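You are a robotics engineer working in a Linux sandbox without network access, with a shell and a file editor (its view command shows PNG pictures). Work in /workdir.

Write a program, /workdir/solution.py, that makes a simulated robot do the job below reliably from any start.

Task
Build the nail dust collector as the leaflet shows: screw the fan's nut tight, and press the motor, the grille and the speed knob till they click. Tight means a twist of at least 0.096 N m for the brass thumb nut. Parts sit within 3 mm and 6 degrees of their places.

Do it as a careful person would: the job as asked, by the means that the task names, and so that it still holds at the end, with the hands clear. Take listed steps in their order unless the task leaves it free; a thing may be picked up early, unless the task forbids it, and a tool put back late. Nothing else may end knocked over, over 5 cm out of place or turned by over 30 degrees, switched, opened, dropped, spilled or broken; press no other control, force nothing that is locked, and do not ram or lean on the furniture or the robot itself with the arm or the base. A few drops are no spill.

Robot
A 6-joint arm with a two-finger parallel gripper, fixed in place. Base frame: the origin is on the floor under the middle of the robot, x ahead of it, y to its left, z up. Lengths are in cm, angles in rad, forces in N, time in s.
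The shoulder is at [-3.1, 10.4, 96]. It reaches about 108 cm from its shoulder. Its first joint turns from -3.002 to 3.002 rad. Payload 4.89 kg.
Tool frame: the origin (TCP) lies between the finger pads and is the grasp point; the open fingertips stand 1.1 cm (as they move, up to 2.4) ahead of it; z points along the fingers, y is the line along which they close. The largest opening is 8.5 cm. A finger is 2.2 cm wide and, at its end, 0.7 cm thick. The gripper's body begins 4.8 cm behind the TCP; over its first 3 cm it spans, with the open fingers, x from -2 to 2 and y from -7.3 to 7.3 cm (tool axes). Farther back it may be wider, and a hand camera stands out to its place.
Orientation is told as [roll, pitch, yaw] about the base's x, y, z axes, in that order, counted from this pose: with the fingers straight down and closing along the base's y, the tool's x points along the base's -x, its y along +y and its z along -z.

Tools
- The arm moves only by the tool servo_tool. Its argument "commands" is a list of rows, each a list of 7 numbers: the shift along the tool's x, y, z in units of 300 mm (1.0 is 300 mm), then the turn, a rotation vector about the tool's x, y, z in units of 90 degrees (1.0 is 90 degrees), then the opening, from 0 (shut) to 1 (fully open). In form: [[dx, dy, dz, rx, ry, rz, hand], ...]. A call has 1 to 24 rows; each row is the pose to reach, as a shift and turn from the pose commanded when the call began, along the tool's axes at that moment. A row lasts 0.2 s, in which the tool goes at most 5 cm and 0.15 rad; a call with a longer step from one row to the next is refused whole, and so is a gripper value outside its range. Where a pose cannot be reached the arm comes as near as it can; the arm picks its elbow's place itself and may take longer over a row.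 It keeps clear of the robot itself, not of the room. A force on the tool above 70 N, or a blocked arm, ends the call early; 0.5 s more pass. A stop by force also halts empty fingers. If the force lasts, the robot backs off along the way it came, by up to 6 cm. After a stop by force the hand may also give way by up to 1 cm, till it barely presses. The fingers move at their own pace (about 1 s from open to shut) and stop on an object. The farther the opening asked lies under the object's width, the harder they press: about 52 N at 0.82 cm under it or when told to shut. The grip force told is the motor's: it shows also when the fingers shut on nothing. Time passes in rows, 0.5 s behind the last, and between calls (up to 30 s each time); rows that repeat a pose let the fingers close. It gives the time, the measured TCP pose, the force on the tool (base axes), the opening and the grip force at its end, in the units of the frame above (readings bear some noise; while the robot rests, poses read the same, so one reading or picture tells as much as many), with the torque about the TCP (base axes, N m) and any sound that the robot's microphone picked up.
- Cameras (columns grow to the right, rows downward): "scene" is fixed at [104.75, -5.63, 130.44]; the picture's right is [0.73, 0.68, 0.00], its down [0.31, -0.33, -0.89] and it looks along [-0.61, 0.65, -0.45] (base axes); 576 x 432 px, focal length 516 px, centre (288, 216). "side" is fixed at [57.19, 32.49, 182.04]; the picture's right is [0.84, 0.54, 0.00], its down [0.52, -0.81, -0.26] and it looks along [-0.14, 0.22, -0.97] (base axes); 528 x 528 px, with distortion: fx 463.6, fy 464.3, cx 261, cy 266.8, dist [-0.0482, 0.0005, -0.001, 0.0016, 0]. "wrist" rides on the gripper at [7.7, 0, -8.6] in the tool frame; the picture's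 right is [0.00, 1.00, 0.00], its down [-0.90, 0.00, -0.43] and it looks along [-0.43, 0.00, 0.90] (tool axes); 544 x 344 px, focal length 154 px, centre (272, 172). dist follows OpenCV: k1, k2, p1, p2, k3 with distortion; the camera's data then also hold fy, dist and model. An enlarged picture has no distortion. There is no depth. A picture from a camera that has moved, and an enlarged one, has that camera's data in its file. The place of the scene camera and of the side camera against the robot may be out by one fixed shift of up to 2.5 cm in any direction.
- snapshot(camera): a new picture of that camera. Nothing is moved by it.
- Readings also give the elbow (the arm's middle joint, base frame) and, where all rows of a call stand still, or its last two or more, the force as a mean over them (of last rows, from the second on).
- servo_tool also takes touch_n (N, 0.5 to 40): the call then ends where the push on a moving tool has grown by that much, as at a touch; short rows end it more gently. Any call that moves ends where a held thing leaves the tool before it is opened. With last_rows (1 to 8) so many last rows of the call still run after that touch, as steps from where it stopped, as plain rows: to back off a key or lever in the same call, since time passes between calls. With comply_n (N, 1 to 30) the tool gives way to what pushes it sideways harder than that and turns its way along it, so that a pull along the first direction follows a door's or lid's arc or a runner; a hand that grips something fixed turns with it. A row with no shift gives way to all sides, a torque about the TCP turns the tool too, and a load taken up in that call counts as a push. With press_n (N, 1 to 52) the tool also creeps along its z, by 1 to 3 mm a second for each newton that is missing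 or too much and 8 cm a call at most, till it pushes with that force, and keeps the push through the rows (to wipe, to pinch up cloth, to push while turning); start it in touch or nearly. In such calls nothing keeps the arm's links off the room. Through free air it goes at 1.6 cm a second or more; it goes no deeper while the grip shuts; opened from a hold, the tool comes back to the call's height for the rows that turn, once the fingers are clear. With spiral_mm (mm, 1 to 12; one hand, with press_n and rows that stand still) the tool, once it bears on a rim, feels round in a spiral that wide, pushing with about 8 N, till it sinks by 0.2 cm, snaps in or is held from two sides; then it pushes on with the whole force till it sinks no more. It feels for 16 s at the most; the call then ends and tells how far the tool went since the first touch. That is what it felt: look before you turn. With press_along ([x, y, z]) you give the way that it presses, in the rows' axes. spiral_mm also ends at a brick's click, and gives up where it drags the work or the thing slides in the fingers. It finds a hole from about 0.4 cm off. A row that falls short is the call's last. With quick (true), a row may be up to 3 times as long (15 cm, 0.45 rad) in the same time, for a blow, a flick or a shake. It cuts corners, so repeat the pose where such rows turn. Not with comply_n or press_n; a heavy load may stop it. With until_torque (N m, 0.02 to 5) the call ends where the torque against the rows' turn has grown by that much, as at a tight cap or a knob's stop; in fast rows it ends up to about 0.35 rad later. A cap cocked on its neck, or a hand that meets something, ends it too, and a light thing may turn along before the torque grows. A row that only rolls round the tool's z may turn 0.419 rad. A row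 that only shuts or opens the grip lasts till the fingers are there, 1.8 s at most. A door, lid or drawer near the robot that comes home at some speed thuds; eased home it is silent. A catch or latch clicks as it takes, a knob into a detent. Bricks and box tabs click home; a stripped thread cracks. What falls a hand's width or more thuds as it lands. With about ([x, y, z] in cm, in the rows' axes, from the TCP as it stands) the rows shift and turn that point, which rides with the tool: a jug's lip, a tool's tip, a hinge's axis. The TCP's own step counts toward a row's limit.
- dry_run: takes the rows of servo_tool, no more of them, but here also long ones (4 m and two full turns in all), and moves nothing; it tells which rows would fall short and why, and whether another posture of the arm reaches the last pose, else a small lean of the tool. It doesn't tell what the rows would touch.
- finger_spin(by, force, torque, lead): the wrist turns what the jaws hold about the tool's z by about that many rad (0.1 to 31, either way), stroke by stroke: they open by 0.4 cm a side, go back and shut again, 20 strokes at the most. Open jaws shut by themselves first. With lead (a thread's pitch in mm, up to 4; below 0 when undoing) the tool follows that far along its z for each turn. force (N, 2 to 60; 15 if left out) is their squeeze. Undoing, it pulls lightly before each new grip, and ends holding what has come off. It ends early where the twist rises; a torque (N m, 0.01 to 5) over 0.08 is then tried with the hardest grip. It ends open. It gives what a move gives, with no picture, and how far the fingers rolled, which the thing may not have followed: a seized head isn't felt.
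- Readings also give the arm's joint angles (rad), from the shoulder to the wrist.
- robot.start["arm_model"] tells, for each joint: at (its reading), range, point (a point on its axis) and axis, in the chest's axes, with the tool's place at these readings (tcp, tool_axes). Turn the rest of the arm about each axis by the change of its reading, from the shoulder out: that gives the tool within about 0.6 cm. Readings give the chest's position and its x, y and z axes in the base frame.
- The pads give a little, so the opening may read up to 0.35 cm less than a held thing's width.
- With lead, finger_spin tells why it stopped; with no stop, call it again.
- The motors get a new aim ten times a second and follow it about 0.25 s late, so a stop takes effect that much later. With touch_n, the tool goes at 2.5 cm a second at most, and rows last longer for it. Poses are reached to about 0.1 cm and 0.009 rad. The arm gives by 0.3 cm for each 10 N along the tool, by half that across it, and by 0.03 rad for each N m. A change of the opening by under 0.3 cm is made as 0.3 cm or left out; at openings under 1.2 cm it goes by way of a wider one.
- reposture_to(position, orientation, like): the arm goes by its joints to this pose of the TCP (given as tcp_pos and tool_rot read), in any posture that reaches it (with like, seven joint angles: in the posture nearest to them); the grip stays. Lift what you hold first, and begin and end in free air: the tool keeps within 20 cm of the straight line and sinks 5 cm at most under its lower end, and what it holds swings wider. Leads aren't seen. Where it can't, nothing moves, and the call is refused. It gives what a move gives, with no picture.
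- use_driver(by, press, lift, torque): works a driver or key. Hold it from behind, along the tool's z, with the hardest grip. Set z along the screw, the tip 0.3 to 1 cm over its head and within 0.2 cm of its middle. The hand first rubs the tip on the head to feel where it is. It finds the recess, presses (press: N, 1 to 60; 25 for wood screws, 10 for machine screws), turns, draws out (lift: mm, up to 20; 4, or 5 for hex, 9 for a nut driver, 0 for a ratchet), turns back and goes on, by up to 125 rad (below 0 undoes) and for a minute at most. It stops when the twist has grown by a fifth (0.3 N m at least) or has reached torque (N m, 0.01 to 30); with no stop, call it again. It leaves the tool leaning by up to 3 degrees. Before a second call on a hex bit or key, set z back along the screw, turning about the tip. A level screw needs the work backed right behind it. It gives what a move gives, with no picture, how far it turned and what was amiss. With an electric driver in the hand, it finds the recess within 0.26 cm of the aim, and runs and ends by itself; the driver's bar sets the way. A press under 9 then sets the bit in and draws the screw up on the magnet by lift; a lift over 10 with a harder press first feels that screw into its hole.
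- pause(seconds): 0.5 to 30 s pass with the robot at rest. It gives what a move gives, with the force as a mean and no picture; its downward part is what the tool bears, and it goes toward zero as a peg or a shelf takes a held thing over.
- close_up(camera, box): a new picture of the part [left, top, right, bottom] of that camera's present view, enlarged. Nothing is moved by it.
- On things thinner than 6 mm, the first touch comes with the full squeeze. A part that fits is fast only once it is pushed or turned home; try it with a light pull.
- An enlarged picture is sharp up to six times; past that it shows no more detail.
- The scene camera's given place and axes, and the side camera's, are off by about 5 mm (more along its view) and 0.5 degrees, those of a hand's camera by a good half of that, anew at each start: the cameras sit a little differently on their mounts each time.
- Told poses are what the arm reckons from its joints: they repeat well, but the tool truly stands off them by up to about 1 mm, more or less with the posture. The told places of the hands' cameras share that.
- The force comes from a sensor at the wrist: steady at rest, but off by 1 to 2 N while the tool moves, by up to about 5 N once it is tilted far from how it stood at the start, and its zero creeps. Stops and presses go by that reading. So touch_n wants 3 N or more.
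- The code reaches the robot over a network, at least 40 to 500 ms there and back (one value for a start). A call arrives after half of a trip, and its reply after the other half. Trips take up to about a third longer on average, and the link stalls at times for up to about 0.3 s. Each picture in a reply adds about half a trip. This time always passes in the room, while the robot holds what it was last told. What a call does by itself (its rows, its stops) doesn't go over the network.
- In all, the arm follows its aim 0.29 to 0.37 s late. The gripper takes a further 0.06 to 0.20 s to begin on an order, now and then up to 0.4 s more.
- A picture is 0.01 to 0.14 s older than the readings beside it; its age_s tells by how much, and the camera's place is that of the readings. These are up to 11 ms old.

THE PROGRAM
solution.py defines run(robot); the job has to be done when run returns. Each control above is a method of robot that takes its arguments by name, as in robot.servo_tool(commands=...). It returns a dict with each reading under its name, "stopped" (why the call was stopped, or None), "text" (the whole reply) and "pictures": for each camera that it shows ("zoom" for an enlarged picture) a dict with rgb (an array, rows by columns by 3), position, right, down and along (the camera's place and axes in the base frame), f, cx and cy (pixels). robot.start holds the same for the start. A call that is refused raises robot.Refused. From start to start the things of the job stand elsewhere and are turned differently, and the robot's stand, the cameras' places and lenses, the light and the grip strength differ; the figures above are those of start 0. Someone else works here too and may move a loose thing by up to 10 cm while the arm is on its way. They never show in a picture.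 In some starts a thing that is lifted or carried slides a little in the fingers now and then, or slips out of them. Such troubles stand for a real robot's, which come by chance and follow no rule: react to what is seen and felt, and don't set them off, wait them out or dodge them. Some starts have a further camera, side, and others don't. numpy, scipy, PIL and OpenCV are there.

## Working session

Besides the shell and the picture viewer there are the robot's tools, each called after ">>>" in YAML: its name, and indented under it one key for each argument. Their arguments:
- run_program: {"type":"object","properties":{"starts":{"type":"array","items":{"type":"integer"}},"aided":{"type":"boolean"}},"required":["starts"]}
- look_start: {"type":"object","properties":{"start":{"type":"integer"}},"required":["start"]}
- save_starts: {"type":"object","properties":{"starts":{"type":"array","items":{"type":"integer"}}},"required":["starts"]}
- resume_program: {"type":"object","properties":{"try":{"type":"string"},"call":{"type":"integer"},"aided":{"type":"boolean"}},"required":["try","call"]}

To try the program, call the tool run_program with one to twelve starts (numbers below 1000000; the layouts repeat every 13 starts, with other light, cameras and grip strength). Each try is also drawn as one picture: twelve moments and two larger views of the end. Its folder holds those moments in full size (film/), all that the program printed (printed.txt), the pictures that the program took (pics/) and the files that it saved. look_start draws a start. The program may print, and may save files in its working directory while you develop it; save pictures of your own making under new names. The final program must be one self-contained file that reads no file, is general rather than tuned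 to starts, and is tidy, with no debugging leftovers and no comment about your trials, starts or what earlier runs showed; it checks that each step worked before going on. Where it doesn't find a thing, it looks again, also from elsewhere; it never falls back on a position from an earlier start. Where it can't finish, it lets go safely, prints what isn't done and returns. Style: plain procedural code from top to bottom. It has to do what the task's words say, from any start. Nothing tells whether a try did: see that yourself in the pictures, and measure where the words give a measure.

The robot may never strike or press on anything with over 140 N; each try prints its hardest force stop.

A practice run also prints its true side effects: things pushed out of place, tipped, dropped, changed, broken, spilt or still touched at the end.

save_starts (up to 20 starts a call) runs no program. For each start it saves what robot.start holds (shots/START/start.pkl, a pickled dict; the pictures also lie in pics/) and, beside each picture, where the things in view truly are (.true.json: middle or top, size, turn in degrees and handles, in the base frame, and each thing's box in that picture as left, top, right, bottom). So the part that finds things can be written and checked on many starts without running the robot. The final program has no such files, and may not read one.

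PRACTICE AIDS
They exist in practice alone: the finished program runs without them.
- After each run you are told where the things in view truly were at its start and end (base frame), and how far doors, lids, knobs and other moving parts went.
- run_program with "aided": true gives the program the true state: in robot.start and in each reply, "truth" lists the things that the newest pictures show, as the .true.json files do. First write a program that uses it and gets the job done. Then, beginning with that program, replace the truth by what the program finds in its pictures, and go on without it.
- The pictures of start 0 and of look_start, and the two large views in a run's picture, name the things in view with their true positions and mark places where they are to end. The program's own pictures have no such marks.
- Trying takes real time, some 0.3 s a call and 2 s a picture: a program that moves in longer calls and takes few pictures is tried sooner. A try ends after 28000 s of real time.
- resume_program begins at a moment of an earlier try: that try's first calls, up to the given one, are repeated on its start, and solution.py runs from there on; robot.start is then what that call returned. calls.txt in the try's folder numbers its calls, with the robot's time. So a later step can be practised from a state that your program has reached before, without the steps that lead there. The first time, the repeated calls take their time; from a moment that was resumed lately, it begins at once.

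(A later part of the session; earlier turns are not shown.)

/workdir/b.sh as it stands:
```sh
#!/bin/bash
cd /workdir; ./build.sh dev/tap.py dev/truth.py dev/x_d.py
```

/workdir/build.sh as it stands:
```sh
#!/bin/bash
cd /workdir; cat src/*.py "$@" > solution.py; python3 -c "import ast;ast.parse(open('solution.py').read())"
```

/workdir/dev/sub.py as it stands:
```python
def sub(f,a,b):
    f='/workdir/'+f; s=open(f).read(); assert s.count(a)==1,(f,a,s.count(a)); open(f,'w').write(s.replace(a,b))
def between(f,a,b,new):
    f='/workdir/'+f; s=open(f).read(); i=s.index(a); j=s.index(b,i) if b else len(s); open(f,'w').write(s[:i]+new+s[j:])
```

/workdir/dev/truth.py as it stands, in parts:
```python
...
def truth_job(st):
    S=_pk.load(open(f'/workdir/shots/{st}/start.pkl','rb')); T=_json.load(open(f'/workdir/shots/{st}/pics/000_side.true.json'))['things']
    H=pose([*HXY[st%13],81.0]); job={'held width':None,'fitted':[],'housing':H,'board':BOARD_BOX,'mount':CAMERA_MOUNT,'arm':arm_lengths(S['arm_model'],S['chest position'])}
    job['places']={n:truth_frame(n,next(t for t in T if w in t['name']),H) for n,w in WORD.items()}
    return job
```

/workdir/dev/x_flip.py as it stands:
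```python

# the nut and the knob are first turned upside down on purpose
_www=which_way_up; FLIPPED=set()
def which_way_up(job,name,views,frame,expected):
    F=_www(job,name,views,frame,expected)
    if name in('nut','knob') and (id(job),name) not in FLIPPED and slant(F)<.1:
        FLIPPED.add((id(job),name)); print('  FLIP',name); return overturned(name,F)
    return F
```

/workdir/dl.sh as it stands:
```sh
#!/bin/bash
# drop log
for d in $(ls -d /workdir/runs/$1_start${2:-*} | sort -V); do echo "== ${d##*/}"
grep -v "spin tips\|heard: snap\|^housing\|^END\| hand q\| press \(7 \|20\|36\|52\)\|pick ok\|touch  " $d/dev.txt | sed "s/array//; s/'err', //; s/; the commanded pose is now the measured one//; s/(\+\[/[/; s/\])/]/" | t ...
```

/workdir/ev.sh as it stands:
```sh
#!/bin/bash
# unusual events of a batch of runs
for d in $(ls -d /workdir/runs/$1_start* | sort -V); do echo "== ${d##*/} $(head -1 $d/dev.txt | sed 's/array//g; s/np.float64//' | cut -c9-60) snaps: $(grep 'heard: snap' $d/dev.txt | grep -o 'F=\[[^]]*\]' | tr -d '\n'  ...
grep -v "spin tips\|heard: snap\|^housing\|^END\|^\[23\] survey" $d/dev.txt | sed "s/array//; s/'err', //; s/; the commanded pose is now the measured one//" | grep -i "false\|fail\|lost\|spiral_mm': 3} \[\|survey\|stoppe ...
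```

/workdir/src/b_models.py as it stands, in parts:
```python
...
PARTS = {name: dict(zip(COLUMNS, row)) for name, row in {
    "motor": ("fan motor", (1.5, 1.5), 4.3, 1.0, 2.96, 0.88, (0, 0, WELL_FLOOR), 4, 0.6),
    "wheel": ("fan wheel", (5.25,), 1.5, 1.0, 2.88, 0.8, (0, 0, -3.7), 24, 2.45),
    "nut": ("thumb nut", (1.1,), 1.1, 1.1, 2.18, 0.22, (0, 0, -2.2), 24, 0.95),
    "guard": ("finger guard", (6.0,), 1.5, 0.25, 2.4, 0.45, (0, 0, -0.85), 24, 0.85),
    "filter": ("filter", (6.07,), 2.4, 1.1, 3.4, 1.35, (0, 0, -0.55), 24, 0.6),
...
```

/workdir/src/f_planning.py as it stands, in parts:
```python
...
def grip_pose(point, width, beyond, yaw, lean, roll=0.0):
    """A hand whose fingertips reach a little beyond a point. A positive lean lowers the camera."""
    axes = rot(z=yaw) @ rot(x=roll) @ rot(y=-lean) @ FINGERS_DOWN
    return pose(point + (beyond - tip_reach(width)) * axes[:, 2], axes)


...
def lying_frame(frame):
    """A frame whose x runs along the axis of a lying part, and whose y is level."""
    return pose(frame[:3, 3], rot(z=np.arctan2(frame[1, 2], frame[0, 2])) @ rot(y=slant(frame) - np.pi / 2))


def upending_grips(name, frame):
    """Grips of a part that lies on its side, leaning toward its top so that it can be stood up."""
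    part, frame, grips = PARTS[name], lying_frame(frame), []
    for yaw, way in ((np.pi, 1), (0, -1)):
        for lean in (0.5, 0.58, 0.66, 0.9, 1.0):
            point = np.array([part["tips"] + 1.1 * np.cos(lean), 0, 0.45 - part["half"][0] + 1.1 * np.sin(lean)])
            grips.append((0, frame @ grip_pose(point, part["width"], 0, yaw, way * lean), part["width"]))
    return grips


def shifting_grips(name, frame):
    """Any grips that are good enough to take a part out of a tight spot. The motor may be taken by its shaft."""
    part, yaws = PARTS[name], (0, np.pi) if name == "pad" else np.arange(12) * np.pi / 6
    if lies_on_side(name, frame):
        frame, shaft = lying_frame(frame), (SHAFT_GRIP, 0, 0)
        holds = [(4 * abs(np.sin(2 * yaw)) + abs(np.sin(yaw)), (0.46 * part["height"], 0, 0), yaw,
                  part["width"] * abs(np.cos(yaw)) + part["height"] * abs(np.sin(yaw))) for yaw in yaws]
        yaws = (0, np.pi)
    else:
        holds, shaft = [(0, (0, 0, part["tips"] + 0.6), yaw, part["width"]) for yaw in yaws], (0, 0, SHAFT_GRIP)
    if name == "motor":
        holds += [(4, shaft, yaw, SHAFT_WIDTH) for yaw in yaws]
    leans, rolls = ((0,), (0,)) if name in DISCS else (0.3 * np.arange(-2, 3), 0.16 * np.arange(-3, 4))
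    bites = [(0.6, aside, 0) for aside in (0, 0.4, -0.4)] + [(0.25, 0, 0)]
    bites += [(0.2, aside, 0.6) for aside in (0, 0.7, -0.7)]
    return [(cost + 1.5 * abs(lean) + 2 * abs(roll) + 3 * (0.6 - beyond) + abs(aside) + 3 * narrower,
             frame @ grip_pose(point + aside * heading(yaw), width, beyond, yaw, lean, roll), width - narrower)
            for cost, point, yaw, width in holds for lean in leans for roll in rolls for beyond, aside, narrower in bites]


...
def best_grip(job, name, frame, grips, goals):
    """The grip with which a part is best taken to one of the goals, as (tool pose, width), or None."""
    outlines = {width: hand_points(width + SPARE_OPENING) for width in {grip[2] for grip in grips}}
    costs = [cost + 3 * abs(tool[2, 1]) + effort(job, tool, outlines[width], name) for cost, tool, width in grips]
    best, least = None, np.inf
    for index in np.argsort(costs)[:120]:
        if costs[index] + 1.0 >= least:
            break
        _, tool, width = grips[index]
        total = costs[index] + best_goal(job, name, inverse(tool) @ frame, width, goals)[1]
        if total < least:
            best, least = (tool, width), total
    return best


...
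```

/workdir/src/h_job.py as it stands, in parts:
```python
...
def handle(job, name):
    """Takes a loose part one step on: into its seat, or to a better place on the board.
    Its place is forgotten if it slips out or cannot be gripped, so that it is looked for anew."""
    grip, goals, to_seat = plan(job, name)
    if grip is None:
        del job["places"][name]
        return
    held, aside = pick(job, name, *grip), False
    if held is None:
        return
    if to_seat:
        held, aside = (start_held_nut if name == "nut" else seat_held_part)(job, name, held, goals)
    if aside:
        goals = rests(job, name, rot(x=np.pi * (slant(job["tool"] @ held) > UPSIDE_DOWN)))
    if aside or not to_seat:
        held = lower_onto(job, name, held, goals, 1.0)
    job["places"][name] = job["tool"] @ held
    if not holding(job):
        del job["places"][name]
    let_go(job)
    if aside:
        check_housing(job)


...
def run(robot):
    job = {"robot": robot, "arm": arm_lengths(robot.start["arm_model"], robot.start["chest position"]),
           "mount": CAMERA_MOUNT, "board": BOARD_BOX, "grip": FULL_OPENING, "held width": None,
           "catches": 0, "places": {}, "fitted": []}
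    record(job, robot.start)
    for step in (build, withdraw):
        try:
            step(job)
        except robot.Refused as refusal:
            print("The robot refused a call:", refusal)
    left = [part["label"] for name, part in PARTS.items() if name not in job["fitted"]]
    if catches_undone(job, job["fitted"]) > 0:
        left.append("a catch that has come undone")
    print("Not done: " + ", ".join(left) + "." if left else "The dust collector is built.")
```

>>> run_program:
  starts: [26,28,31]
  aided: true

```text
start 26: the program ran to its end; ended at 865 s after 371 calls; force stops 0; side effects: none; picture: runs/018_start26/film.png
truly, at the start (base frame, cm): fan wheel middle [17.2, 53.7, 75.5], turned 59.0 degrees; finger guard middle [73.8, 74.2, 75.5], turned -142.0 degrees; pleated filter middle [26.1, 73.0, 76.0], turned -57.0 degrees; wrist pad middle [36.9, 51.1, 76.0], turned -148.0 degrees; fan motor middle [51.3, 45.2, 76.1], turned -123.0 degrees; brass thumb nut middle [57.7, 53.0, 75.3], turned 67.0 degrees; top grille middle [71.6, 51.8, 75.9], turned 50.0 degrees; speed knob middle [60.3, 66.6, 75.7], turned 89.0 degrees
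truly, at the end (base frame, cm): fan wheel middle [46.9, 70.8, 78.1], turned 44.0 degrees; finger guard middle [47.1, 70.6, 80.8], turned -142.0 degrees; pleated filter middle [47.1, 70.6, 81.6], turned -72.0 degrees; wrist pad middle [47.0, 61.4, 81.5], turned -180.0 degrees; fan motor middle [47.0, 70.7, 77.6], turned 179.0 degrees; brass thumb nut middle [47.0, 70.7, 79.4], turned 90.0 degrees; top grille middle [47.0, 70.7, 82.1], turned 66.0 degrees; speed knob middle [55.2, 75.7, 82.0], turned -9.0 degrees; dust collector housing middle [47.0, 68.4, 78.4], turned 0.0 degrees; brown parts board middle [47.0, 63.5, 74.4], turned 0.0 degrees; dust collector leaflet middle [35.9, 94.4, 87.3], turned -6.0 degrees
The dust collector is built. 370

start 28: the program ran to its end; ended at 1204 s after 535 calls; force stops 0; side effects: none; picture: runs/018_start28/film.png
truly, at the start (base frame, cm): fan wheel middle [15.5, 46.2, 75.6], turned -55.0 degrees; finger guard middle [68.2, 63.4, 75.5], turned -66.0 degrees; pleated filter middle [16.3, 64.4, 76.0], turned -172.0 degrees; wrist pad middle [33.1, 40.3, 76.0], turned -35.0 degrees; fan motor middle [30.7, 52.7, 76.3], turned 46.0 degrees; brass thumb nut middle [58.2, 45.3, 75.3], turned 160.0 degrees; top grille middle [74.6, 42.5, 75.9], turned 10.0 degrees; speed knob middle [57.4, 41.1, 75.7], turned 161.0 degrees
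truly, at the end (base frame, cm): fan wheel middle [47.2, 60.7, 78.1], turned -80.0 degrees; finger guard middle [47.0, 60.7, 80.8], turned -51.0 degrees; pleated filter middle [47.0, 60.6, 81.6], turned 158.0 degrees; wrist pad middle [47.0, 51.3, 81.5], turned 0.0 degrees; fan motor middle [47.0, 60.7, 77.6], turned 1.0 degrees; brass thumb nut middle [47.0, 60.7, 79.4], turned 136.0 degrees; top grille middle [47.0, 60.7, 82.1], turned 85.0 degrees; speed knob middle [55.2, 65.7, 82.0], turned -180.0 degrees; dust collector housing middle [47.0, 58.4, 78.4], turned 0.0 degrees; brown parts board middle [47.0, 53.5, 74.4], turned 0.0 degrees; dust collector leaflet middle [52.0, 88.0, 87.3], turned 1.0 degrees
The dust collector is built. 534

start 31: the program ran to its end; ended at 639 s after 290 calls; force stops 0; side effects: none; picture: runs/018_start31/film.png
truly, at the start (base frame, cm): fan wheel middle [15.3, 50.5, 75.5], turned -156.0 degrees; finger guard middle [71.0, 66.5, 75.5], turned 0.0 degrees; pleated filter middle [17.9, 74.9, 75.9], turned 101.0 degrees; wrist pad middle [40.1, 43.2, 76.0], turned -24.0 degrees; fan motor middle [32.6, 62.3, 76.3], turned 44.0 degrees; brass thumb nut middle [62.0, 43.5, 75.3], turned 54.0 degrees; top grille middle [76.3, 47.5, 75.8], turned 67.0 degrees; speed knob middle [62.8, 52.4, 75.7], turned 14.0 degrees; dust collector housing middle [47.0, 63.4, 78.4], turned 0.0 degrees; brown parts board middle [47.0, 58.5, 74.4], turned 0.0 degrees; wrist cushion middle [-20.3, 60.9, 75.9], turned 2.0 degrees
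truly, at the end (base frame, cm): fan wheel middle [47.2, 65.6, 78.1], turned -111.0 degrees; finger guard middle [71.0, 66.5, 75.5], turned 0.0 degrees; pleated filter middle [17.9, 75.0, 75.9], turned 101.0 degrees; wrist pad middle [40.1, 43.2, 76.0], turned -24.0 degrees; fan motor middle [47.0, 65.7, 77.6], turned 91.0 degrees; brass thumb nut middle [21.7, 47.5, 75.3], turned -144.0 degrees; top grille middle [76.3, 47.5, 75.8], turned 67.0 degrees; speed knob middle [62.8, 52.4, 75.7], turned 14.0 degrees; brown parts board middle [47.0, 58.5, 74.4], turned 0.0 degrees; dust collector housing middle [47.0, 63.4, 78.4], turned 0.0 degrees
Not done: thumb nut, finger guard, filter, grille, speed knob, wrist pad. 289
```

```bash
cd /workdir && ./dl.sh 018 31 150 | tail -42; ./dl.sh 018 28 140 | grep -i "nut\|knob\|plan\|FLIP\|LOST\|heard" | head -70
```

```text
 [121] pick FAILED preq 0.82 w 3.39
[125] nut look True q0.82 at [ 16.07 -21.55 -5.08] slant 3.13 [0.03, 0.12, 0.1 ], 0)
 plan lean 32 roll -0.1 w 2.18 REST
 [131] pick FAILED preq 0.87 w 3.39
[135] nut look True q0.83 at [ 16.46 -21.42 -5.06] slant 3.13 [0.03, 0.16, 0.12], 0)
 plan lean 32 roll -0.1 w 2.18 REST
 [141] pick FAILED preq 0.78 w 3.39
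[145] nut look True q0.82 at [ 16.95 -21.18 -5.08] slant 3.14 [0.01, 0.09, 0.1 ], 0)
 plan lean 32 roll -0.1 w 2.18 REST
 [151] pick FAILED preq 0.82 w 3.39
[155] nut look True q0.83 at [ 17.34 -21.02 -5.13] slant 3.14 [0.01, 0.15, 0.05], 0)
 plan lean 32 roll -0.1 w 2.18 REST
 [161] pick FAILED preq 0.80 w 3.39
[165] nut look True q0.78 at [ 17.83 -20.72 -5.1 ] slant 3.13 [0. , 0.14, 0.08], 0)
 plan lean 32 roll -0.1 w 2.18 REST
 [171] pick FAILED preq 0.85 w 3.39
[175] nut look True q0.81 at [ 18.33 -20.54 -5.13] slant 3.14 [0. , 0.12, 0.05], 0)
 plan lean 32 roll -0.1 w 2.18 REST
 [181] pick FAILED preq 0.82 w 3.39
[185] nut look True q0.79 at [ 18.76 -20.26 -5.05] slant 3.13 [0.03, 0.09, 0.13], 0)
 plan lean 32 roll -0.1 w 2.18 REST
 [191] pick FAILED preq 0.83 w 3.39
[195] nut look True q0.80 at [ 19.06 -20.04 -5.08] slant 3.13 [0.04, 0.12, 0.1 ], 0)
 plan lean 32 roll -0.1 w 2.18 REST
 [201] pick FAILED preq 0.86 w 3.39
[205] nut look True q0.82 at [ 19.53 -19.8 -5.07] slant 3.13 [0.01, 0.15, 0.11], 0)
 plan lean 32 roll -0.1 w 2.18 REST
 [211] pick FAILED preq 0.81 w 3.39
[215] nut look True q0.79 at [ 19.95 -19.58 -5.1 ] slant 3.14 [0.02, 0.08, 0.08], 0)
 plan lean 32 roll -0.1 w 2.18 REST
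 [221] pick FAILED preq 0.80 w 3.39
[225] nut look True q0.83 at [ 20.5 -19.22 -5.1 ] slant 3.13 [-0.01, 0.13, 0.08], 0)
 plan lean 32 roll 0.2 w 2.18 REST
[241] nut look True q0.58 at [-22.81 -18.08 -5.14] slant 1.57 [-0.02, 0.07, -0.01], 90)
 plan lean 33 roll -0.1 w 2.18 REST
[257] nut look True q0.72 at [-25.3 -18.59 -6.25] slant 0.06 [0.06, 0.11, 0.03], 180)
 plan lean 3 roll 0.4 w 2.18 final
 check_housing [ 0.06 -0. -0. ] -0.001
[282] nut look True q0.83 at [-25.52 -18.61 -5.13] slant 3.12 [0.01, 0.13, 0.04], 180)
 plan lean 32 roll -0.1 w 2.18 REST
 [288] pick FAILED preq 0.87 w 3.39
Not done: thumb nut, finger guard, filter, grille, speed knob, wrist pad.
 plan lean 1 roll 0.1 w 2.96 REST
 [33] touch LOST [-17.83 -9.53 3.52] F [ 0.6 -0.1 -0.2]
 plan lean 0 roll 0.1 w 2.96 REST
 [50] touch LOST [-18.06 -8.31 -0.42] F [ 0.4 -0.7 0. ]
 plan lean 0 roll -0.4 w 2.96 REST
 plan lean 30 roll 1.2 w 2.96 REST
 plan lean 0 roll -0.2 w 2.96 final
 plan lean 9 roll 1.2 w 2.88 final
 plan lean 0 roll -0.1 w 2.88 final
 FLIP nut
[155] nut look True q0.82 at [ 11.22 -15.36 -5.09] slant 3.13 [-0.06, -0.01, -0.04], 0)
 plan lean 32 roll -0.9 w 2.18 REST
[172] nut look True q0.55 at [-26.93 -10.09 -5.08] slant 1.55 [-0.07, -0.1 , -0.06], 90)
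 plan lean 32 roll -0.0 w 2.18 REST
[188] nut look True q0.72 at [-27.35 -10.52 -6.25] slant 0.06 [-0.06, -0.06, -0.1 ], 180)
 plan lean 3 roll 0.5 w 2.18 final
[213] nut look True q0.74 at [-27.45 -10.63 -5.08] slant 3.13 [-0.03, -0.08, -0.02], 180)
 plan lean 32 roll -0.0 w 2.18 REST
[223] nut look True q0.85 at [-27.27 -10.04 -5.11] slant 3.11 [-0.03, -0.07, -0.05], 180)
 plan lean 32 roll 0.0 w 2.18 REST
[233] nut look True q0.82 at [-27.03 -9.71 -5.02] slant 3.09 [-0.09, -0.13, 0.03], 180)
 plan lean 32 roll 0.0 w 2.18 REST
[244] nut look True q0.85 at [-26.88 -9.37 -5.12] slant 3.12 [-0.05, -0.1 , -0.06], 180)
 plan lean 32 roll 0.0 w 2.18 REST
[254] nut look True q0.82 at [-26.76 -9.18 -5.05] slant 3.12 [-0.03, -0.14, 0. ], 180)
 plan lean 32 roll 0.0 w 2.18 REST
[264] nut look True q0.81 at [-26.57 -8.7 -5.09] slant 3.09 [-0.02, -0.03, -0.03], 180)
 plan lean 32 roll 0.0 w 2.18 REST
[274] nut look True q0.80 at [-26.39 -8.49 -5.13] slant 3.11 [-0.07, -0.02, -0.08], 180)
 plan lean 32 roll 0.0 w 2.18 REST
[284] nut look True q0.81 at [-26.2 -8.14 -5.08] slant 3.13 [-0.08, -0.08, -0.03], 180)
 plan lean 32 roll 0.0 w 2.18 REST
[294] nut look True q0.82 at [-25.79 -7.35 -5.06] slant 3.10 [-0.06, -0.07, -0. ], 180)
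 plan lean 32 roll 0.0 w 2.18 REST
[310] nut look True q0.59 at [-27.08 -9.94 -5.07] slant 1.55 [-0.12, -0.06, -0.06], 90)
 plan lean 32 roll -0.0 w 2.18 REST
[326] nut look True q0.85 at [-27.39 -10.55 -6.16] slant 0.00 [-0.06, -0.1 , -0. ], 0)
 plan lean 0 roll 0.0 w 2.18 final
[343] nut look True q0.76 at [ 0.01 -0.01 -1.45] slant 0.00 [-0.06, -0.05, -0.09], 0)
[357] nut look True q0.79 at [ 0.01 0.01 -2.17] slant 0.00 [-0.06, -0.03, -0.11], 0)
 plan lean 0 roll 0.1 w 2.4 final
 plan lean 0 roll -0.1 w 3.4 final
 plan lean 6 roll 0.9 w 4.2 final
 FLIP knob
[428] knob look True q0.87 at [ 10.38 -19.55 -4.29] slant 3.13 [-0.09, 0.01, -0.04], 0)
 plan lean 32 roll -0.1 w 2.1 REST
[444] knob look True q0.77 at [-24.58 -9.48 -5.17] slant 1.58 [-0.12, -0.05, -0.07], 90)
 plan lean 29 roll -0.1 w 2.1 REST
[460] knob look True q0.85 at [-25.46 -10.7 -4.28] slant 3.14 [-0.02, -0.04, -0.02], 180)
 plan lean 32 roll -0.0 w 2.1 REST
[476] knob look True q0.69 at [-24.58 -9.44 -5.2 ] slant 1.58 [-0.12, -0.01, -0.1 ], 90)
 plan lean 29 roll -0.0 w 2.1 REST
[492] knob look True q0.86 at [-25.36 -10.62 -6.19] slant 0.00 [-0.03, -0.06, -0.03], 0)
 plan lean 0 roll -0.0 w 2.1 final
[511] knob look True q0.86 at [8.2 4.97 0.01] slant 0.00 [-0.07, -0.07, -0.13], 0)
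 plan lean 0 roll 1.2 w 3.4 final
```

```bash
cd /workdir && cat > /tmp/e7.py <<'EOF'
exec(open('dev/sub.py').read())
F='src/f_planning.py'
between(F,'def upending_grips','def shifting_grips','''def upending_grips(name, frame):
    """Grips of a part that lies on its side, leaning toward its top so that it can be stood up.
    The fingertips' corners stay clear of the ground both before and after."""
    part, frame, grips = PARTS[name], lying_frame(frame), []
    before, after = (0.45, part["tips"]) if name == "motor" else (0.2, 0.2)
    for yaw, way in ((np.pi, 1), (0, -1)):
        for lean in (0.5, 0.58, 0.66, 0.9, 1.0):
            point = np.array([after + 1.1 * np.cos(lean), 0, before - part["half"][0] + 1.1 * np.sin(lean)])
            grips.append((2 * (lean > 0.7), frame @ grip_pose(point, part["width"], 0, yaw, way * lean), part["width"]))
    return grips


''')
sub(F,'''    """The grip with which a part is best taken to one of the goals, as (tool pose, width), or None."""
''','''    """The grip with which a part is best taken to one of the goals, as (tool pose, width), or None.
    After grips that have missed, the choice is varied."""
''')
sub(F,'''    best, least = None, np.inf
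''','''    costs += np.random.default_rng(job["misses"]).uniform(0, min(job["misses"], 3), len(costs))
    best, least = None, np.inf
''')
H='src/h_job.py'
sub(H,'''    if held is None:
        return
''','''    job["misses"] = job["misses"] + 1 if held is None else 0
    if held is None:
        return
''')
sub(H,'''"catches": 0,''','''"catches": 0, "misses": 0,''')
sub('dev/truth.py',"job={'held width':None,","job={'misses':0,'held width':None,")
EOF
python3 /tmp/e7.py; python3 /tmp/t4.py | cut -c1-100; ./build.sh dev/tap.py dev/truth.py dev/x_d.py dev/x_flip.py
```

```text
0 motor:0/-0.9 wheel:0/0.1 nut:0/-0.6 guard:28/-0.2 filter:0/0.0 grille:0/-0.1 knob:7/-2.4 pad:0/0.3
1 motor*:34/0.5>[  8. -20.]57/0.7 :0/-0.0 wheel:0/-0.1 nut:0/-0.8 guard:34/-0.3 filter:0/-0.1 grille
2 motor*:1/0.1>[-25.  -3.]0/2.1 *:29/-1.2>[  2. -20.]61/0.2 :0/-0.2 wheel:9/1.1 nut:0/-1.2 guard:0/-
3 motor*:34/-1.4>[ 10. -17.]34/0.4 *:29/-1.1>[-18. -16.]61/-0.2 :0/0.7 wheel:0/-0.0 nut:0/-1.0 guard
4 motor*:33/0.1>[-19. -11.]34/2.4 *:29/-1.2>[-26. -12.]61/-0.4 :0/-0.1 wheel:0/-0.0 nut:0/-0.1 guard
5 motor*:33/0.2>[-21. -15.]34/2.3 *:29/-1.4>[-20. -16.]61/-0.2 :0/0.1 wheel:9/1.0 nut:0/0.1 guard:7/
6 motor*:30/-1.4>[-18. -14.]61/-0.2 :0/0.1 wheel:0/-0.1 nut:39/-1.2 guard:7/-0.1 filter:0/0.0 grille
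7 motor*:13/0.0>[-25.  -7.]0/0.1 *:33/0.1>[-28. -10.]57/0.3 :0/-0.1 wheel:0/0.1 nut:0/0.5 guard:28/-
8 motor*:1/-0.4>[-24. -11.]0/-2.0 *:29/1.3>[-20. -20.]61/-0.2 :0/0.2 wheel:0/0.1 nut:28/-0.8 guard:2
9 motor*:18/1.0>[-29.  -5.]17/2.0 *:33/-1.2>[-28.  -6.]57/0.5 :0/0.0 wheel:0/0.0 nut:0/0.1 guard:41/
10 motor:0/-0.4 wheel:0/0.0 nut:0/0.2 guard:28/-0.2 filter:0/-0.1 grille:7/-0.1 knob:7/0.5 pad*:18/0
11 motor*:16/0.1>[-23.  -5.]17/-0.0 *:33/-0.0>[-28.  -2.]57/0.6 :0/0.1 wheel:0/-0.1 nut:37/-1.3 guar
12 motor*:1/-0.0>[ 16. -17.]0/2.0 *:33/-1.3>[-20. -10.]57/-0.6 :0/-0.1 wheel:0/0.1 nut:0/0.3 guard:1
```

>>> run_program:
  starts: [31,27]
  aided: true

```text
start 31: the program ran to its end; ended at 1002 s after 404 calls; force stops 0; side effects: none; picture: runs/019_start31/film.png
truly, at the start (base frame, cm): fan wheel middle [15.3, 50.5, 75.5], turned -156.0 degrees; finger guard middle [71.0, 66.5, 75.5], turned 0.0 degrees; pleated filter middle [17.9, 74.9, 75.9], turned 101.0 degrees; wrist pad middle [40.1, 43.2, 76.0], turned -24.0 degrees; fan motor middle [32.6, 62.3, 76.3], turned 44.0 degrees; brass thumb nut middle [62.0, 43.5, 75.3], turned 54.0 degrees; top grille middle [76.3, 47.5, 75.8], turned 67.0 degrees; speed knob middle [62.8, 52.4, 75.7], turned 14.0 degrees; dust collector housing middle [47.0, 63.4, 78.4], turned 0.0 degrees; brown parts board middle [47.0, 58.5, 74.4], turned 0.0 degrees; wrist cushion middle [-20.3, 60.9, 75.9], turned 2.0 degrees
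truly, at the end (base frame, cm): fan wheel middle [47.2, 65.6, 78.1], turned -110.0 degrees; finger guard middle [47.1, 65.7, 80.8], turned 0.0 degrees; pleated filter middle [47.1, 65.7, 81.6], turned 56.0 degrees; wrist pad middle [47.0, 56.4, 81.5], turned 0.0 degrees; fan motor middle [47.1, 65.7, 77.6], turned 89.0 degrees; brass thumb nut middle [47.1, 65.7, 79.4], turned 90.0 degrees; top grille middle [47.1, 65.7, 82.1], turned 142.0 degrees; speed knob middle [55.3, 70.6, 82.0], turned -1.0 degrees; dust collector housing middle [47.1, 63.4, 78.4], turned 0.0 degrees; brown parts board middle [47.0, 58.5, 74.4], turned 0.0 degrees; dust collector leaflet middle [49.4, 93.3, 87.3], turned -12.0 degrees
The dust collector is built. 403

start 27: the program ran to its end; ended at 855 s after 386 calls; force stops 0; side effects: none; picture: runs/019_start27/film.png
truly, at the start (base frame, cm): fan wheel middle [14.8, 65.3, 75.5], turned -13.0 degrees; finger guard middle [64.4, 84.1, 75.5], turned -112.0 degrees; pleated filter middle [22.9, 84.5, 76.0], turned -1.0 degrees; wrist pad middle [35.5, 62.3, 76.0], turned 3.0 degrees; fan motor middle [26.7, 71.8, 76.3], turned -145.0 degrees; brass thumb nut middle [55.3, 64.6, 75.3], turned 149.0 degrees; top grille middle [70.6, 64.9, 75.9], turned 97.0 degrees; speed knob middle [55.1, 69.8, 75.7], turned -155.0 degrees
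truly, at the end (base frame, cm): fan wheel middle [42.1, 80.8, 78.1], turned -30.0 degrees; finger guard middle [42.1, 80.6, 80.8], turned -113.0 degrees; pleated filter middle [42.1, 80.7, 81.6], turned -16.0 degrees; wrist pad middle [42.0, 71.3, 81.5], turned 0.0 degrees; fan motor middle [42.1, 80.7, 77.6], turned 1.0 degrees; brass thumb nut middle [42.1, 80.7, 79.4], turned 119.0 degrees; top grille middle [42.1, 80.7, 82.1], turned 113.0 degrees; speed knob middle [50.3, 85.7, 82.0], turned 106.0 degrees; dust collector housing middle [42.0, 78.4, 78.4], turned 0.0 degrees; brown parts board middle [42.0, 73.5, 74.4], turned 0.0 degrees; dust collector leaflet middle [46.7, 105.9, 87.3], turned 2.0 degrees
The dust collector is built. 385
```

```bash
cd /workdir && ./ev.sh 019; ./ev.sh 018 150 6; grep -c "pick ok" runs/019_start*/dev.txt; grep "^END" runs/019*/dev.txt runs/018*/dev.txt | sed 's/  */ /g' | cut -c1-300; ./b.sh
```

```text
== 019_start27 (([42.053, 80.678, 80.967]), (-0.0027), ([ 0.319, -0 snaps: F=[-2. -1.4 15.7]F=[-2.6 1.2 29.6]F=[-2.1 2.6 14.2]
== 019_start31 (([46.986, 65.791, 81.027]), (-0.0061), ([-0.058,  0 snaps: F=[-0.8 -0.7 16.2]F=[-0.9 0.8 30.1]F=[-0.9 3.7 31.8]
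[24] survey3 motor #0 [-15.85  -4.9   -4.76] 1.56
== 018_start26 (([47.138, 70.643, 81.067]), (-0.0064), ([ 0.028,  0 snaps: F=[-0.6 1.7 31.2]F=[-3.2 1.4 29.5]F=[-1.8 5.8 30.5]
== 018_start28 (([46.928, 60.661, 80.907]), (-0.0004), ([-0.301, -0 snaps: F=[-2. -2. 31.6]F=[-0.3 0. 29.9]F=[-1.8 -0.6 16.9]
    [33] servo18  e=[ 4.21 -4.    4.87] a=1.830 F=[ 0.6 -0.1 -0.2] w=0.0 stopped in row 4: the held thing left the tool
  [33] touch LOST [-17.83  -9.53   3.52] F [ 0.6 -0.1 -0.2]
[40] survey3 motor #0 [-17.71  -9.65  -4.62] 1.59
    [50] servo18  e=[ 2.61 -2.42  0.98] a=1.115 F=[ 0.4 -0.7  0. ] w=0.0 stopped in row 10: the held thing left the tool
  [50] touch LOST [-18.06  -8.31  -0.42] F [ 0.4 -0.7  0. ]
[57] survey3 motor #0 [-17.98  -8.88  -4.59] 1.54
== 018_start31 (([46.991, 65.772, 81.027]), (-0.0059), ([-0.08 ,  0 snaps: F=[ 0.5 1.5 16. ]
[24] survey3 motor #0 [-15.85  -4.9   -4.74] 1.56
  [111] pick FAILED preq 0.83 w 3.39
  [121] pick FAILED preq 0.82 w 3.39
  [131] pick FAILED preq 0.87 w 3.39
  [141] pick FAILED preq 0.78 w 3.39
  [151] pick FAILED preq 0.82 w 3.39
runs/019_start27/dev.txt:18
runs/019_start31/dev.txt:19
runs/019_start27/dev.txt:END [42.0, 78.4, 78.4]0.0 motor[ 0.1 0.02 -3.4 ]0 wheel[ 0.1 0.12 -2.9 ]0 nut[ 0.1 0.02 -1.6 ]0 guard[ 0.1 -0.08 -0.2 ]0 filter[0.1 0.02 0.6 ]0 grille[0.1 0.02 1.1 ]0 knob[8.3 5.02 1. ]0 pad[ 0. -9.38 0.5 ]0
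runs/019_start31/dev.txt:END [47.1, 63.4, 78.4]0.0 motor[ 0. 0.02 -3.4 ]0 wheel[ 0.1 -0.08 -2.9 ]0 nut[ 0. 0.02 -1.6 ]0 guard[ 0. 0.02 -0.2 ]0 filter[0. 0.02 0.6 ]0 grille[0. 0.02 1.1 ]0 knob[8.2 4.92 1. ]0 pad[-0.1 -9.28 0.5 ]0
runs/018_start26/dev.txt:END [47.0, 68.4, 78.4]0.0 motor[ 0. 0.02 -3.4 ]0 wheel[-0.1 0.12 -2.9 ]0 nut[ 0. 0.02 -1.6 ]0 guard[ 0.1 -0.08 -0.2 ]0 filter[ 0.1 -0.08 0.6 ]0 grille[0. 0.02 1.1 ]0 knob[8.2 5.02 1. ]0 pad[ 0. -9.28 0.5 ]0
runs/018_start28/dev.txt:END [47.0, 58.4, 78.4]0.0 motor[ 0. 0.02 -3.4 ]0 wheel[ 0.2 0.02 -2.9 ]0 nut[ 0. 0.02 -1.6 ]0 guard[ 0. 0.02 -0.2 ]0 filter[ 0. -0.08 0.6 ]0 grille[0. 0.02 1.1 ]0 knob[8.2 5.02 1. ]0 pad[ 0. -9.38 0.5 ]0
runs/018_start31/dev.txt:END [47.0, 63.4, 78.4]0.0 motor[ 0. 0.02 -3.4 ]0 wheel[ 0.2 -0.08 -2.9 ]0 nut[-25.3 -18.18 -5.7 ]180 guard[24. 0.82 -5.5 ]0 filter[-29.1 9.32 -5.1 ]7 grille[ 29.3 -18.18 -5.2 ]6 knob[ 15.8 -13.28 -5.3 ]0 pad[ -6.9 -22.48 -5. ]0
```

>>> run_program:
  starts: [29,30,32,33,34,35,36,37,38,39,40,41]
  aided: true

```text
start 29: the program ran to its end; ended at 643 s after 249 calls; force stops 0; side effects: none; picture: runs/020_start29/film.png
truly, at the start (base frame, cm): fan wheel middle [13.0, 51.6, 75.5], turned -6.0 degrees; finger guard middle [66.0, 66.5, 75.5], turned 0.0 degrees; pleated filter middle [13.7, 67.5, 76.0], turned 120.0 degrees; wrist pad middle [35.5, 47.3, 76.0], turned 3.0 degrees; fan motor middle [29.1, 61.9, 76.3], turned 63.0 degrees; brass thumb nut middle [44.5, 41.6, 74.5], turned 1.0 degrees; top grille middle [65.8, 50.7, 75.9], turned 0.0 degrees; speed knob middle [56.8, 58.0, 75.7], turned 0.0 degrees; wrist cushion middle [-25.3, 60.9, 75.9], turned 2.0 degrees; walnut bridge middle [-31.0, 68.6, 75.6], turned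 1.0 degrees; bamboo tray middle [-31.0, 66.1, 75.1], turned 0.0 degrees
truly, at the end (base frame, cm): fan wheel middle [42.1, 65.8, 78.1], turned -21.0 degrees; finger guard middle [42.1, 65.6, 80.8], turned 0.0 degrees; pleated filter middle [42.0, 65.7, 81.6], turned 90.0 degrees; wrist pad middle [42.0, 56.4, 81.5], turned 0.0 degrees; fan motor middle [42.0, 65.7, 77.6], turned 88.0 degrees; brass thumb nut middle [42.0, 65.7, 79.4], turned -45.0 degrees; top grille middle [42.0, 65.7, 82.1], turned 15.0 degrees; speed knob middle [50.2, 70.7, 82.0], turned 59.0 degrees; dust collector housing middle [42.0, 63.4, 78.4], turned 0.0 degrees; brown parts board middle [42.0, 58.5, 74.4], turned 0.0 degrees; dust collector leaflet middle [55.3, 87.4, 87.3], turned 5.0 degrees
The dust collector is built. 248

start 30: the program ran to its end; ended at 930 s after 432 calls; force stops 0; side effects: none; picture: runs/020_start30/film.png
truly, at the start (base frame, cm): fan wheel middle [16.7, 54.5, 75.5], turned 67.0 degrees; finger guard middle [66.5, 79.7, 75.5], turned 0.0 degrees; pleated filter middle [20.9, 79.7, 76.0], turned 160.0 degrees; wrist pad middle [35.5, 57.3, 76.0], turned 3.0 degrees; fan motor middle [48.6, 60.6, 76.3], turned 40.0 degrees; brass thumb nut middle [54.1, 54.1, 75.3], turned -121.0 degrees; top grille middle [71.0, 57.9, 75.8], turned 165.0 degrees; speed knob middle [55.7, 61.4, 75.7], turned 161.0 degrees
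truly, at the end (base frame, cm): fan wheel middle [41.8, 75.7, 78.1], turned 67.0 degrees; finger guard middle [42.0, 75.7, 80.8], turned 15.0 degrees; pleated filter middle [42.0, 75.7, 81.6], turned 145.0 degrees; wrist pad middle [41.9, 66.4, 81.5], turned 0.0 degrees; fan motor middle [42.0, 75.7, 77.6], turned -1.0 degrees; brass thumb nut middle [42.0, 75.7, 79.4], turned -85.0 degrees; top grille middle [42.0, 75.7, 82.1], turned -97.0 degrees; speed knob middle [50.2, 80.7, 82.0], turned -119.0 degrees; dust collector housing middle [42.0, 73.4, 78.4], turned 0.0 degrees; brown parts board middle [42.0, 68.5, 74.4], turned 0.0 degrees; dust collector leaflet middle [43.4, 101.0, 87.3], turned -4.0 degrees
The dust collector is built. 431

start 32: the program ran to its end; ended at 650 s after 234 calls; force stops 0; side effects: none; picture: runs/020_start32/film.png
truly, at the start (base frame, cm): fan wheel middle [18.8, 45.5, 75.5], turned 50.0 degrees; finger guard middle [71.0, 66.5, 75.5], turned 0.0 degrees; pleated filter middle [22.6, 69.9, 76.0], turned 80.0 degrees; wrist pad middle [35.8, 46.0, 76.0], turned -157.0 degrees; fan motor middle [58.2, 48.0, 76.3], turned -79.0 degrees; brass thumb nut middle [57.0, 42.5, 75.1], turned 143.0 degrees; top grille middle [75.7, 48.7, 75.9], turned -38.0 degrees; speed knob middle [50.8, 46.2, 75.7], turned 115.0 degrees; brown parts board middle [47.0, 58.5, 74.4], turned 0.0 degrees; dust collector housing middle [47.0, 63.4, 78.4], turned 0.0 degrees
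truly, at the end (base frame, cm): fan wheel middle [46.9, 65.8, 78.1], turned 35.0 degrees; finger guard middle [47.0, 65.7, 80.8], turned 0.0 degrees; pleated filter middle [47.1, 65.6, 81.6], turned 65.0 degrees; wrist pad middle [47.0, 56.3, 81.5], turned -180.0 degrees; fan motor middle [47.0, 65.7, 77.6], turned 89.0 degrees; brass thumb nut middle [47.0, 65.7, 79.4], turned 90.0 degrees; top grille middle [47.0, 65.7, 82.1], turned -22.0 degrees; speed knob middle [55.2, 70.7, 82.0], turned 133.0 degrees; dust collector housing middle [47.0, 63.4, 78.4], turned 0.0 degrees; brown parts board middle [47.0, 58.5, 74.4], turned 0.0 degrees; dust collector leaflet middle [56.0, 91.6, 87.3], turned 3.0 degrees
The dust collector is built. 233

start 33: the program ran to its end; ended at 1267 s after 480 calls; force stops 0; side effects: none; picture: runs/020_start33/film.png
truly, at the start (base frame, cm): fan wheel middle [24.2, 54.7, 75.5], turned 54.0 degrees; finger guard middle [71.0, 76.5, 75.5], turned 0.0 degrees; pleated filter middle [23.6, 79.3, 76.0], turned -150.0 degrees; wrist pad middle [43.1, 58.6, 76.0], turned 171.0 degrees; fan motor middle [54.6, 52.2, 75.6], turned -144.0 degrees; brass thumb nut middle [61.9, 60.5, 75.3], turned -7.0 degrees; top grille middle [75.3, 56.2, 75.8], turned 163.0 degrees; speed knob middle [61.8, 68.0, 75.7], turned 0.0 degrees; brown parts board middle [47.0, 68.5, 74.4], turned 0.0 degrees; dust collector housing middle [47.0, 73.4, 78.4], turned 0.0 degrees
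truly, at the end (base frame, cm): fan wheel middle [47.7, 76.4, 78.1], turned 54.0 degrees; finger guard middle [47.8, 76.3, 80.8], turned 15.0 degrees; pleated filter middle [47.8, 76.3, 81.6], turned -165.0 degrees; wrist pad middle [47.6, 67.0, 81.5], turned 179.0 degrees; fan motor middle [47.8, 76.3, 77.6], turned -91.0 degrees; brass thumb nut middle [47.8, 76.3, 79.4], turned 58.0 degrees; top grille middle [47.8, 76.3, 82.1], turned -92.0 degrees; speed knob middle [56.1, 81.2, 82.0], turned 60.0 degrees; dust collector housing middle [47.7, 74.0, 78.4], turned -1.0 degrees; brown parts board middle [47.0, 68.5, 74.4], turned 0.0 degrees; dust collector leaflet middle [53.7, 101.5, 87.3], turned 4.0 degrees
The dust collector is built. 479

start 34: the program ran to its end; ended at 668 s after 249 calls; force stops 0; side effects: none; picture: runs/020_start34/film.png
truly, at the start (base frame, cm): fan wheel middle [15.8, 54.5, 75.5], turned 45.0 degrees; finger guard middle [76.2, 73.5, 75.5], turned 16.0 degrees; pleated filter middle [20.9, 78.8, 76.0], turned -89.0 degrees; wrist pad middle [40.5, 57.3, 76.0], turned 3.0 degrees; fan motor middle [57.1, 54.9, 76.3], turned 59.0 degrees; brass thumb nut middle [38.4, 52.2, 75.0], turned 26.0 degrees; top grille middle [73.7, 56.3, 75.9], turned -66.0 degrees; speed knob middle [51.0, 60.4, 75.7], turned 150.0 degrees; wrist cushion middle [-20.3, 70.9, 75.9], turned 2.0 degrees; walnut bridge middle [-26.0, 78.6, 75.6], turned 1.0 degrees; bamboo tray middle [-26.0, 76.1, 75.1], turned 0.0 degrees
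truly, at the end (base frame, cm): fan wheel middle [46.9, 75.7, 78.1], turned 45.0 degrees; finger guard middle [47.0, 75.7, 80.8], turned 30.0 degrees; pleated filter middle [47.1, 75.7, 81.6], turned -119.0 degrees; wrist pad middle [47.0, 66.3, 81.5], turned 0.0 degrees; fan motor middle [47.0, 75.7, 77.6], turned 91.0 degrees; brass thumb nut middle [47.0, 75.7, 79.4], turned 3.0 degrees; top grille middle [47.0, 75.7, 82.1], turned 38.0 degrees; speed knob middle [55.3, 80.6, 82.0], turned 150.0 degrees; dust collector housing middle [47.0, 73.4, 78.4], turned 0.0 degrees; brown parts board middle [47.0, 68.5, 74.4], turned 0.0 degrees; dust collector leaflet middle [54.1, 101.5, 87.3], turned 7.0 degrees
The dust collector is built. 248

start 35: the program ran to its end; ended at 695 s after 267 calls; force stops 0; side effects: none; picture: runs/020_start35/film.png
truly, at the start (base frame, cm): fan wheel middle [27.9, 48.0, 75.5], turned -87.0 degrees; finger guard middle [82.9, 71.1, 75.5], turned -93.0 degrees; pleated filter middle [32.3, 68.4, 76.0], turned -38.0 degrees; wrist pad middle [42.2, 45.2, 76.0], turned -48.0 degrees; fan motor middle [66.3, 62.7, 76.3], turned -23.0 degrees; brass thumb nut middle [64.8, 44.7, 75.3], turned 113.0 degrees; top grille middle [81.8, 49.0, 75.9], turned 115.0 degrees; speed knob middle [52.2, 47.6, 75.7], turned 11.0 degrees
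truly, at the end (base frame, cm): fan wheel middle [52.2, 65.7, 78.1], turned -90.0 degrees; finger guard middle [52.0, 65.7, 80.8], turned -60.0 degrees; pleated filter middle [52.0, 65.7, 81.6], turned -53.0 degrees; wrist pad middle [51.9, 56.4, 81.5], turned 0.0 degrees; fan motor middle [52.0, 65.7, 77.6], turned 0.0 degrees; brass thumb nut middle [52.0, 65.7, 79.4], turned 68.0 degrees; top grille middle [52.0, 65.7, 82.1], turned 133.0 degrees; speed knob middle [60.2, 70.7, 82.0], turned 0.0 degrees; dust collector housing middle [52.0, 63.4, 78.4], turned 0.0 degrees; brown parts board middle [52.0, 58.5, 74.4], turned 0.0 degrees; dust collector leaflet middle [49.9, 91.2, 87.3], turned -9.0 degrees
The dust collector is built. 266

start 36: the program ran to its end; ended at 631 s after 252 calls; force stops 0; side effects: none; picture: runs/020_start36/film.png
truly, at the start (base frame, cm): fan wheel middle [27.6, 47.4, 75.5], turned -147.0 degrees; finger guard middle [81.0, 66.5, 75.5], turned 0.0 degrees; pleated filter middle [30.8, 72.5, 76.0], turned -85.0 degrees; wrist pad middle [52.8, 49.2, 76.0], turned -179.0 degrees; fan motor middle [65.5, 40.6, 76.1], turned -72.0 degrees; brass thumb nut middle [42.6, 46.8, 75.3], turned 70.0 degrees; top grille middle [84.1, 49.4, 75.9], turned 119.0 degrees; speed knob middle [72.7, 50.5, 75.7], turned -90.0 degrees
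truly, at the end (base frame, cm): fan wheel middle [57.0, 65.5, 78.1], turned -147.0 degrees; finger guard middle [57.0, 65.7, 80.8], turned 0.0 degrees; pleated filter middle [57.0, 65.7, 81.6], turned -100.0 degrees; wrist pad middle [57.0, 56.4, 81.5], turned -180.0 degrees; fan motor middle [57.0, 65.7, 77.6], turned -91.0 degrees; brass thumb nut middle [57.0, 65.7, 79.4], turned 88.0 degrees; top grille middle [57.0, 65.7, 82.1], turned 135.0 degrees; speed knob middle [65.2, 70.7, 82.0], turned -45.0 degrees; dust collector housing middle [57.0, 63.4, 78.4], turned 0.0 degrees; brown parts board middle [57.0, 58.5, 74.4], turned 0.0 degrees; dust collector leaflet middle [66.1, 90.3, 87.3], turned -11.0 degrees
The dust collector is built. 251

start 37: the program ran to its end; ended at 688 s after 249 calls; force stops 0; side effects: none; picture: runs/020_start37/film.png
truly, at the start (base frame, cm): fan wheel middle [25.5, 52.4, 75.5], turned 60.0 degrees; finger guard middle [76.0, 71.5, 75.5], turned 0.0 degrees; pleated filter middle [33.1, 75.1, 76.0], turned 16.0 degrees; wrist pad middle [43.7, 51.7, 76.0], turned 39.0 degrees; fan motor middle [65.1, 56.3, 76.3], turned -154.0 degrees; brass thumb nut middle [63.0, 47.5, 75.1], turned -159.0 degrees; top grille middle [75.8, 55.7, 75.9], turned 0.0 degrees; speed knob middle [66.8, 63.0, 75.7], turned 0.0 degrees; dust collector housing middle [52.0, 68.4, 78.4], turned 0.0 degrees; brown parts board middle [52.0, 63.5, 74.4], turned 0.0 degrees
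truly, at the end (base frame, cm): fan wheel middle [51.9, 70.8, 78.1], turned 45.0 degrees; finger guard middle [52.0, 70.7, 80.8], turned 1.0 degrees; pleated filter middle [52.0, 70.7, 81.6], turned 0.0 degrees; wrist pad middle [52.0, 61.3, 81.5], turned 0.0 degrees; fan motor middle [52.0, 70.7, 77.6], turned 89.0 degrees; brass thumb nut middle [52.0, 70.7, 79.4], turned 162.0 degrees; top grille middle [52.0, 70.7, 82.1], turned 15.0 degrees; speed knob middle [60.2, 75.7, 82.0], turned 60.0 degrees; dust collector housing middle [52.0, 68.4, 78.4], turned 0.0 degrees; brown parts board middle [52.0, 63.5, 74.4], turned 0.0 degrees; dust collector leaflet middle [60.2, 96.1, 87.3], turned -4.0 degrees
The dust collector is built. 248

start 38: the program ran to its end; ended at 673 s after 249 calls; force stops 0; side effects: none; picture: runs/020_start38/film.png
truly, at the start (base frame, cm): fan wheel middle [18.4, 44.4, 75.5], turned 53.0 degrees; finger guard middle [76.8, 63.7, 75.5], turned 94.0 degrees; pleated filter middle [16.4, 65.6, 76.0], turned -1.0 degrees; wrist pad middle [40.5, 42.3, 76.0], turned 3.0 degrees; fan motor middle [52.4, 36.7, 75.5], turned 26.0 degrees; brass thumb nut middle [28.4, 44.1, 75.3], turned 103.0 degrees; top grille middle [76.8, 42.9, 75.8], turned 48.0 degrees; speed knob middle [54.8, 44.0, 75.7], turned 45.0 degrees
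truly, at the end (base frame, cm): fan wheel middle [46.9, 60.8, 78.1], turned 38.0 degrees; finger guard middle [47.0, 60.7, 80.8], turned 94.0 degrees; pleated filter middle [47.0, 60.7, 81.6], turned -30.0 degrees; wrist pad middle [47.0, 51.4, 81.5], turned 0.0 degrees; fan motor middle [47.0, 60.7, 77.6], turned 1.0 degrees; brass thumb nut middle [47.0, 60.7, 79.4], turned 124.0 degrees; top grille middle [47.0, 60.7, 82.1], turned 124.0 degrees; speed knob middle [55.2, 65.7, 82.0], turned 14.0 degrees; dust collector housing middle [47.0, 58.4, 78.4], turned 0.0 degrees; brown parts board middle [47.0, 53.5, 74.4], turned 0.0 degrees; dust collector leaflet middle [48.9, 86.5, 87.3], turned 11.0 degrees
The dust collector is built. 248

start 39: the program ran to its end; ended at 684 s after 235 calls; force stops 0; side effects: none; picture: runs/020_start39/film.png
truly, at the start (base frame, cm): fan wheel middle [17.2, 53.7, 75.5], turned 59.0 degrees; finger guard middle [73.8, 74.2, 75.5], turned -142.0 degrees; pleated filter middle [26.1, 73.0, 76.0], turned -57.0 degrees; wrist pad middle [36.9, 51.1, 76.0], turned -148.0 degrees; fan motor middle [51.3, 45.2, 76.1], turned -123.0 degrees; brass thumb nut middle [57.7, 53.0, 75.3], turned 67.0 degrees; top grille middle [71.6, 51.8, 75.9], turned 50.0 degrees; speed knob middle [60.3, 66.6, 75.7], turned 88.0 degrees; brown parts board middle [47.0, 63.5, 74.4], turned 0.0 degrees; dust collector housing middle [47.0, 68.4, 78.4], turned 0.0 degrees
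truly, at the end (base frame, cm): fan wheel middle [46.9, 70.8, 78.1], turned 44.0 degrees; finger guard middle [47.1, 70.7, 80.8], turned -142.0 degrees; pleated filter middle [47.1, 70.7, 81.6], turned -72.0 degrees; wrist pad middle [47.0, 61.4, 81.5], turned -180.0 degrees; fan motor middle [47.0, 70.7, 77.6], turned 179.0 degrees; brass thumb nut middle [47.0, 70.7, 79.4], turned 45.0 degrees; top grille middle [47.0, 70.7, 82.1], turned 66.0 degrees; speed knob middle [55.2, 75.7, 82.0], turned 30.0 degrees; dust collector housing middle [47.0, 68.4, 78.4], turned 0.0 degrees; brown parts board middle [47.0, 63.5, 74.4], turned 0.0 degrees; dust collector leaflet middle [36.0, 94.4, 87.3], turned -6.0 degrees
The dust collector is built. 234

start 40: the program ran to its end; ended at 624 s after 240 calls; force stops 0; side effects: none; picture: runs/020_start40/film.png
truly, at the start (base frame, cm): fan wheel middle [14.7, 65.4, 75.5], turned -13.0 degrees; finger guard middle [64.4, 84.1, 75.5], turned -112.0 degrees; pleated filter middle [22.9, 84.5, 76.0], turned -1.0 degrees; wrist pad middle [35.5, 62.3, 76.0], turned 3.0 degrees; fan motor middle [26.7, 71.8, 76.3], turned -145.0 degrees; brass thumb nut middle [55.3, 64.6, 75.3], turned 149.0 degrees; top grille middle [70.6, 64.9, 75.9], turned 98.0 degrees; speed knob middle [55.1, 69.8, 75.7], turned -155.0 degrees
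truly, at the end (base frame, cm): fan wheel middle [42.1, 80.9, 78.1], turned -30.0 degrees; finger guard middle [42.0, 80.8, 80.8], turned -112.0 degrees; pleated filter middle [42.0, 80.7, 81.6], turned -16.0 degrees; wrist pad middle [42.0, 71.4, 81.5], turned 0.0 degrees; fan motor middle [42.0, 80.7, 77.6], turned 0.0 degrees; brass thumb nut middle [42.0, 80.7, 79.4], turned 120.0 degrees; top grille middle [42.0, 80.7, 82.1], turned 113.0 degrees; speed knob middle [50.2, 85.7, 82.0], turned 103.0 degrees; dust collector housing middle [42.0, 78.4, 78.4], turned 0.0 degrees; brown parts board middle [42.0, 73.5, 74.4], turned 0.0 degrees; dust collector leaflet middle [46.7, 106.0, 87.3], turned 2.0 degrees
The dust collector is built. 239

start 41: the program ran to its end; ended at 454 s after 170 calls; force stops 0; side effects: none; picture: runs/020_start41/film.png
truly, at the start (base frame, cm): fan wheel middle [15.5, 46.2, 75.6], turned -55.0 degrees; finger guard middle [68.2, 63.4, 75.5], turned -66.0 degrees; pleated filter middle [16.3, 64.4, 76.0], turned -172.0 degrees; wrist pad middle [33.1, 40.3, 76.0], turned -36.0 degrees; fan motor middle [30.7, 52.7, 76.3], turned 46.0 degrees; brass thumb nut middle [58.2, 45.3, 75.3], turned 160.0 degrees; top grille middle [74.6, 42.5, 75.9], turned 10.0 degrees; speed knob middle [57.4, 41.1, 75.7], turned 161.0 degrees; dust collector housing middle [47.0, 58.4, 78.4], turned 0.0 degrees; brown parts board middle [47.0, 53.5, 74.4], turned 0.0 degrees
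truly, at the end (base frame, cm): fan wheel middle [15.5, 46.2, 75.6], turned -55.0 degrees; finger guard middle [68.2, 63.4, 75.5], turned -66.0 degrees; pleated filter middle [16.3, 64.4, 76.0], turned -172.0 degrees; wrist pad middle [33.1, 40.3, 76.0], turned -36.0 degrees; fan motor middle [47.0, 60.7, 77.7], turned 0.0 degrees; brass thumb nut middle [58.2, 45.3, 75.3], turned 160.0 degrees; top grille middle [74.6, 42.5, 75.9], turned 10.0 degrees; speed knob middle [57.4, 41.1, 75.7], turned 161.0 degrees; dust collector leaflet middle [52.1, 88.0, 87.3], turned 1.0 degrees; dust collector housing middle [47.0, 58.4, 78.4], turned 0.0 degrees
Not done: fan motor, fan wheel, thumb nut, finger guard, filter, grille, speed knob, wrist pad. 169
```

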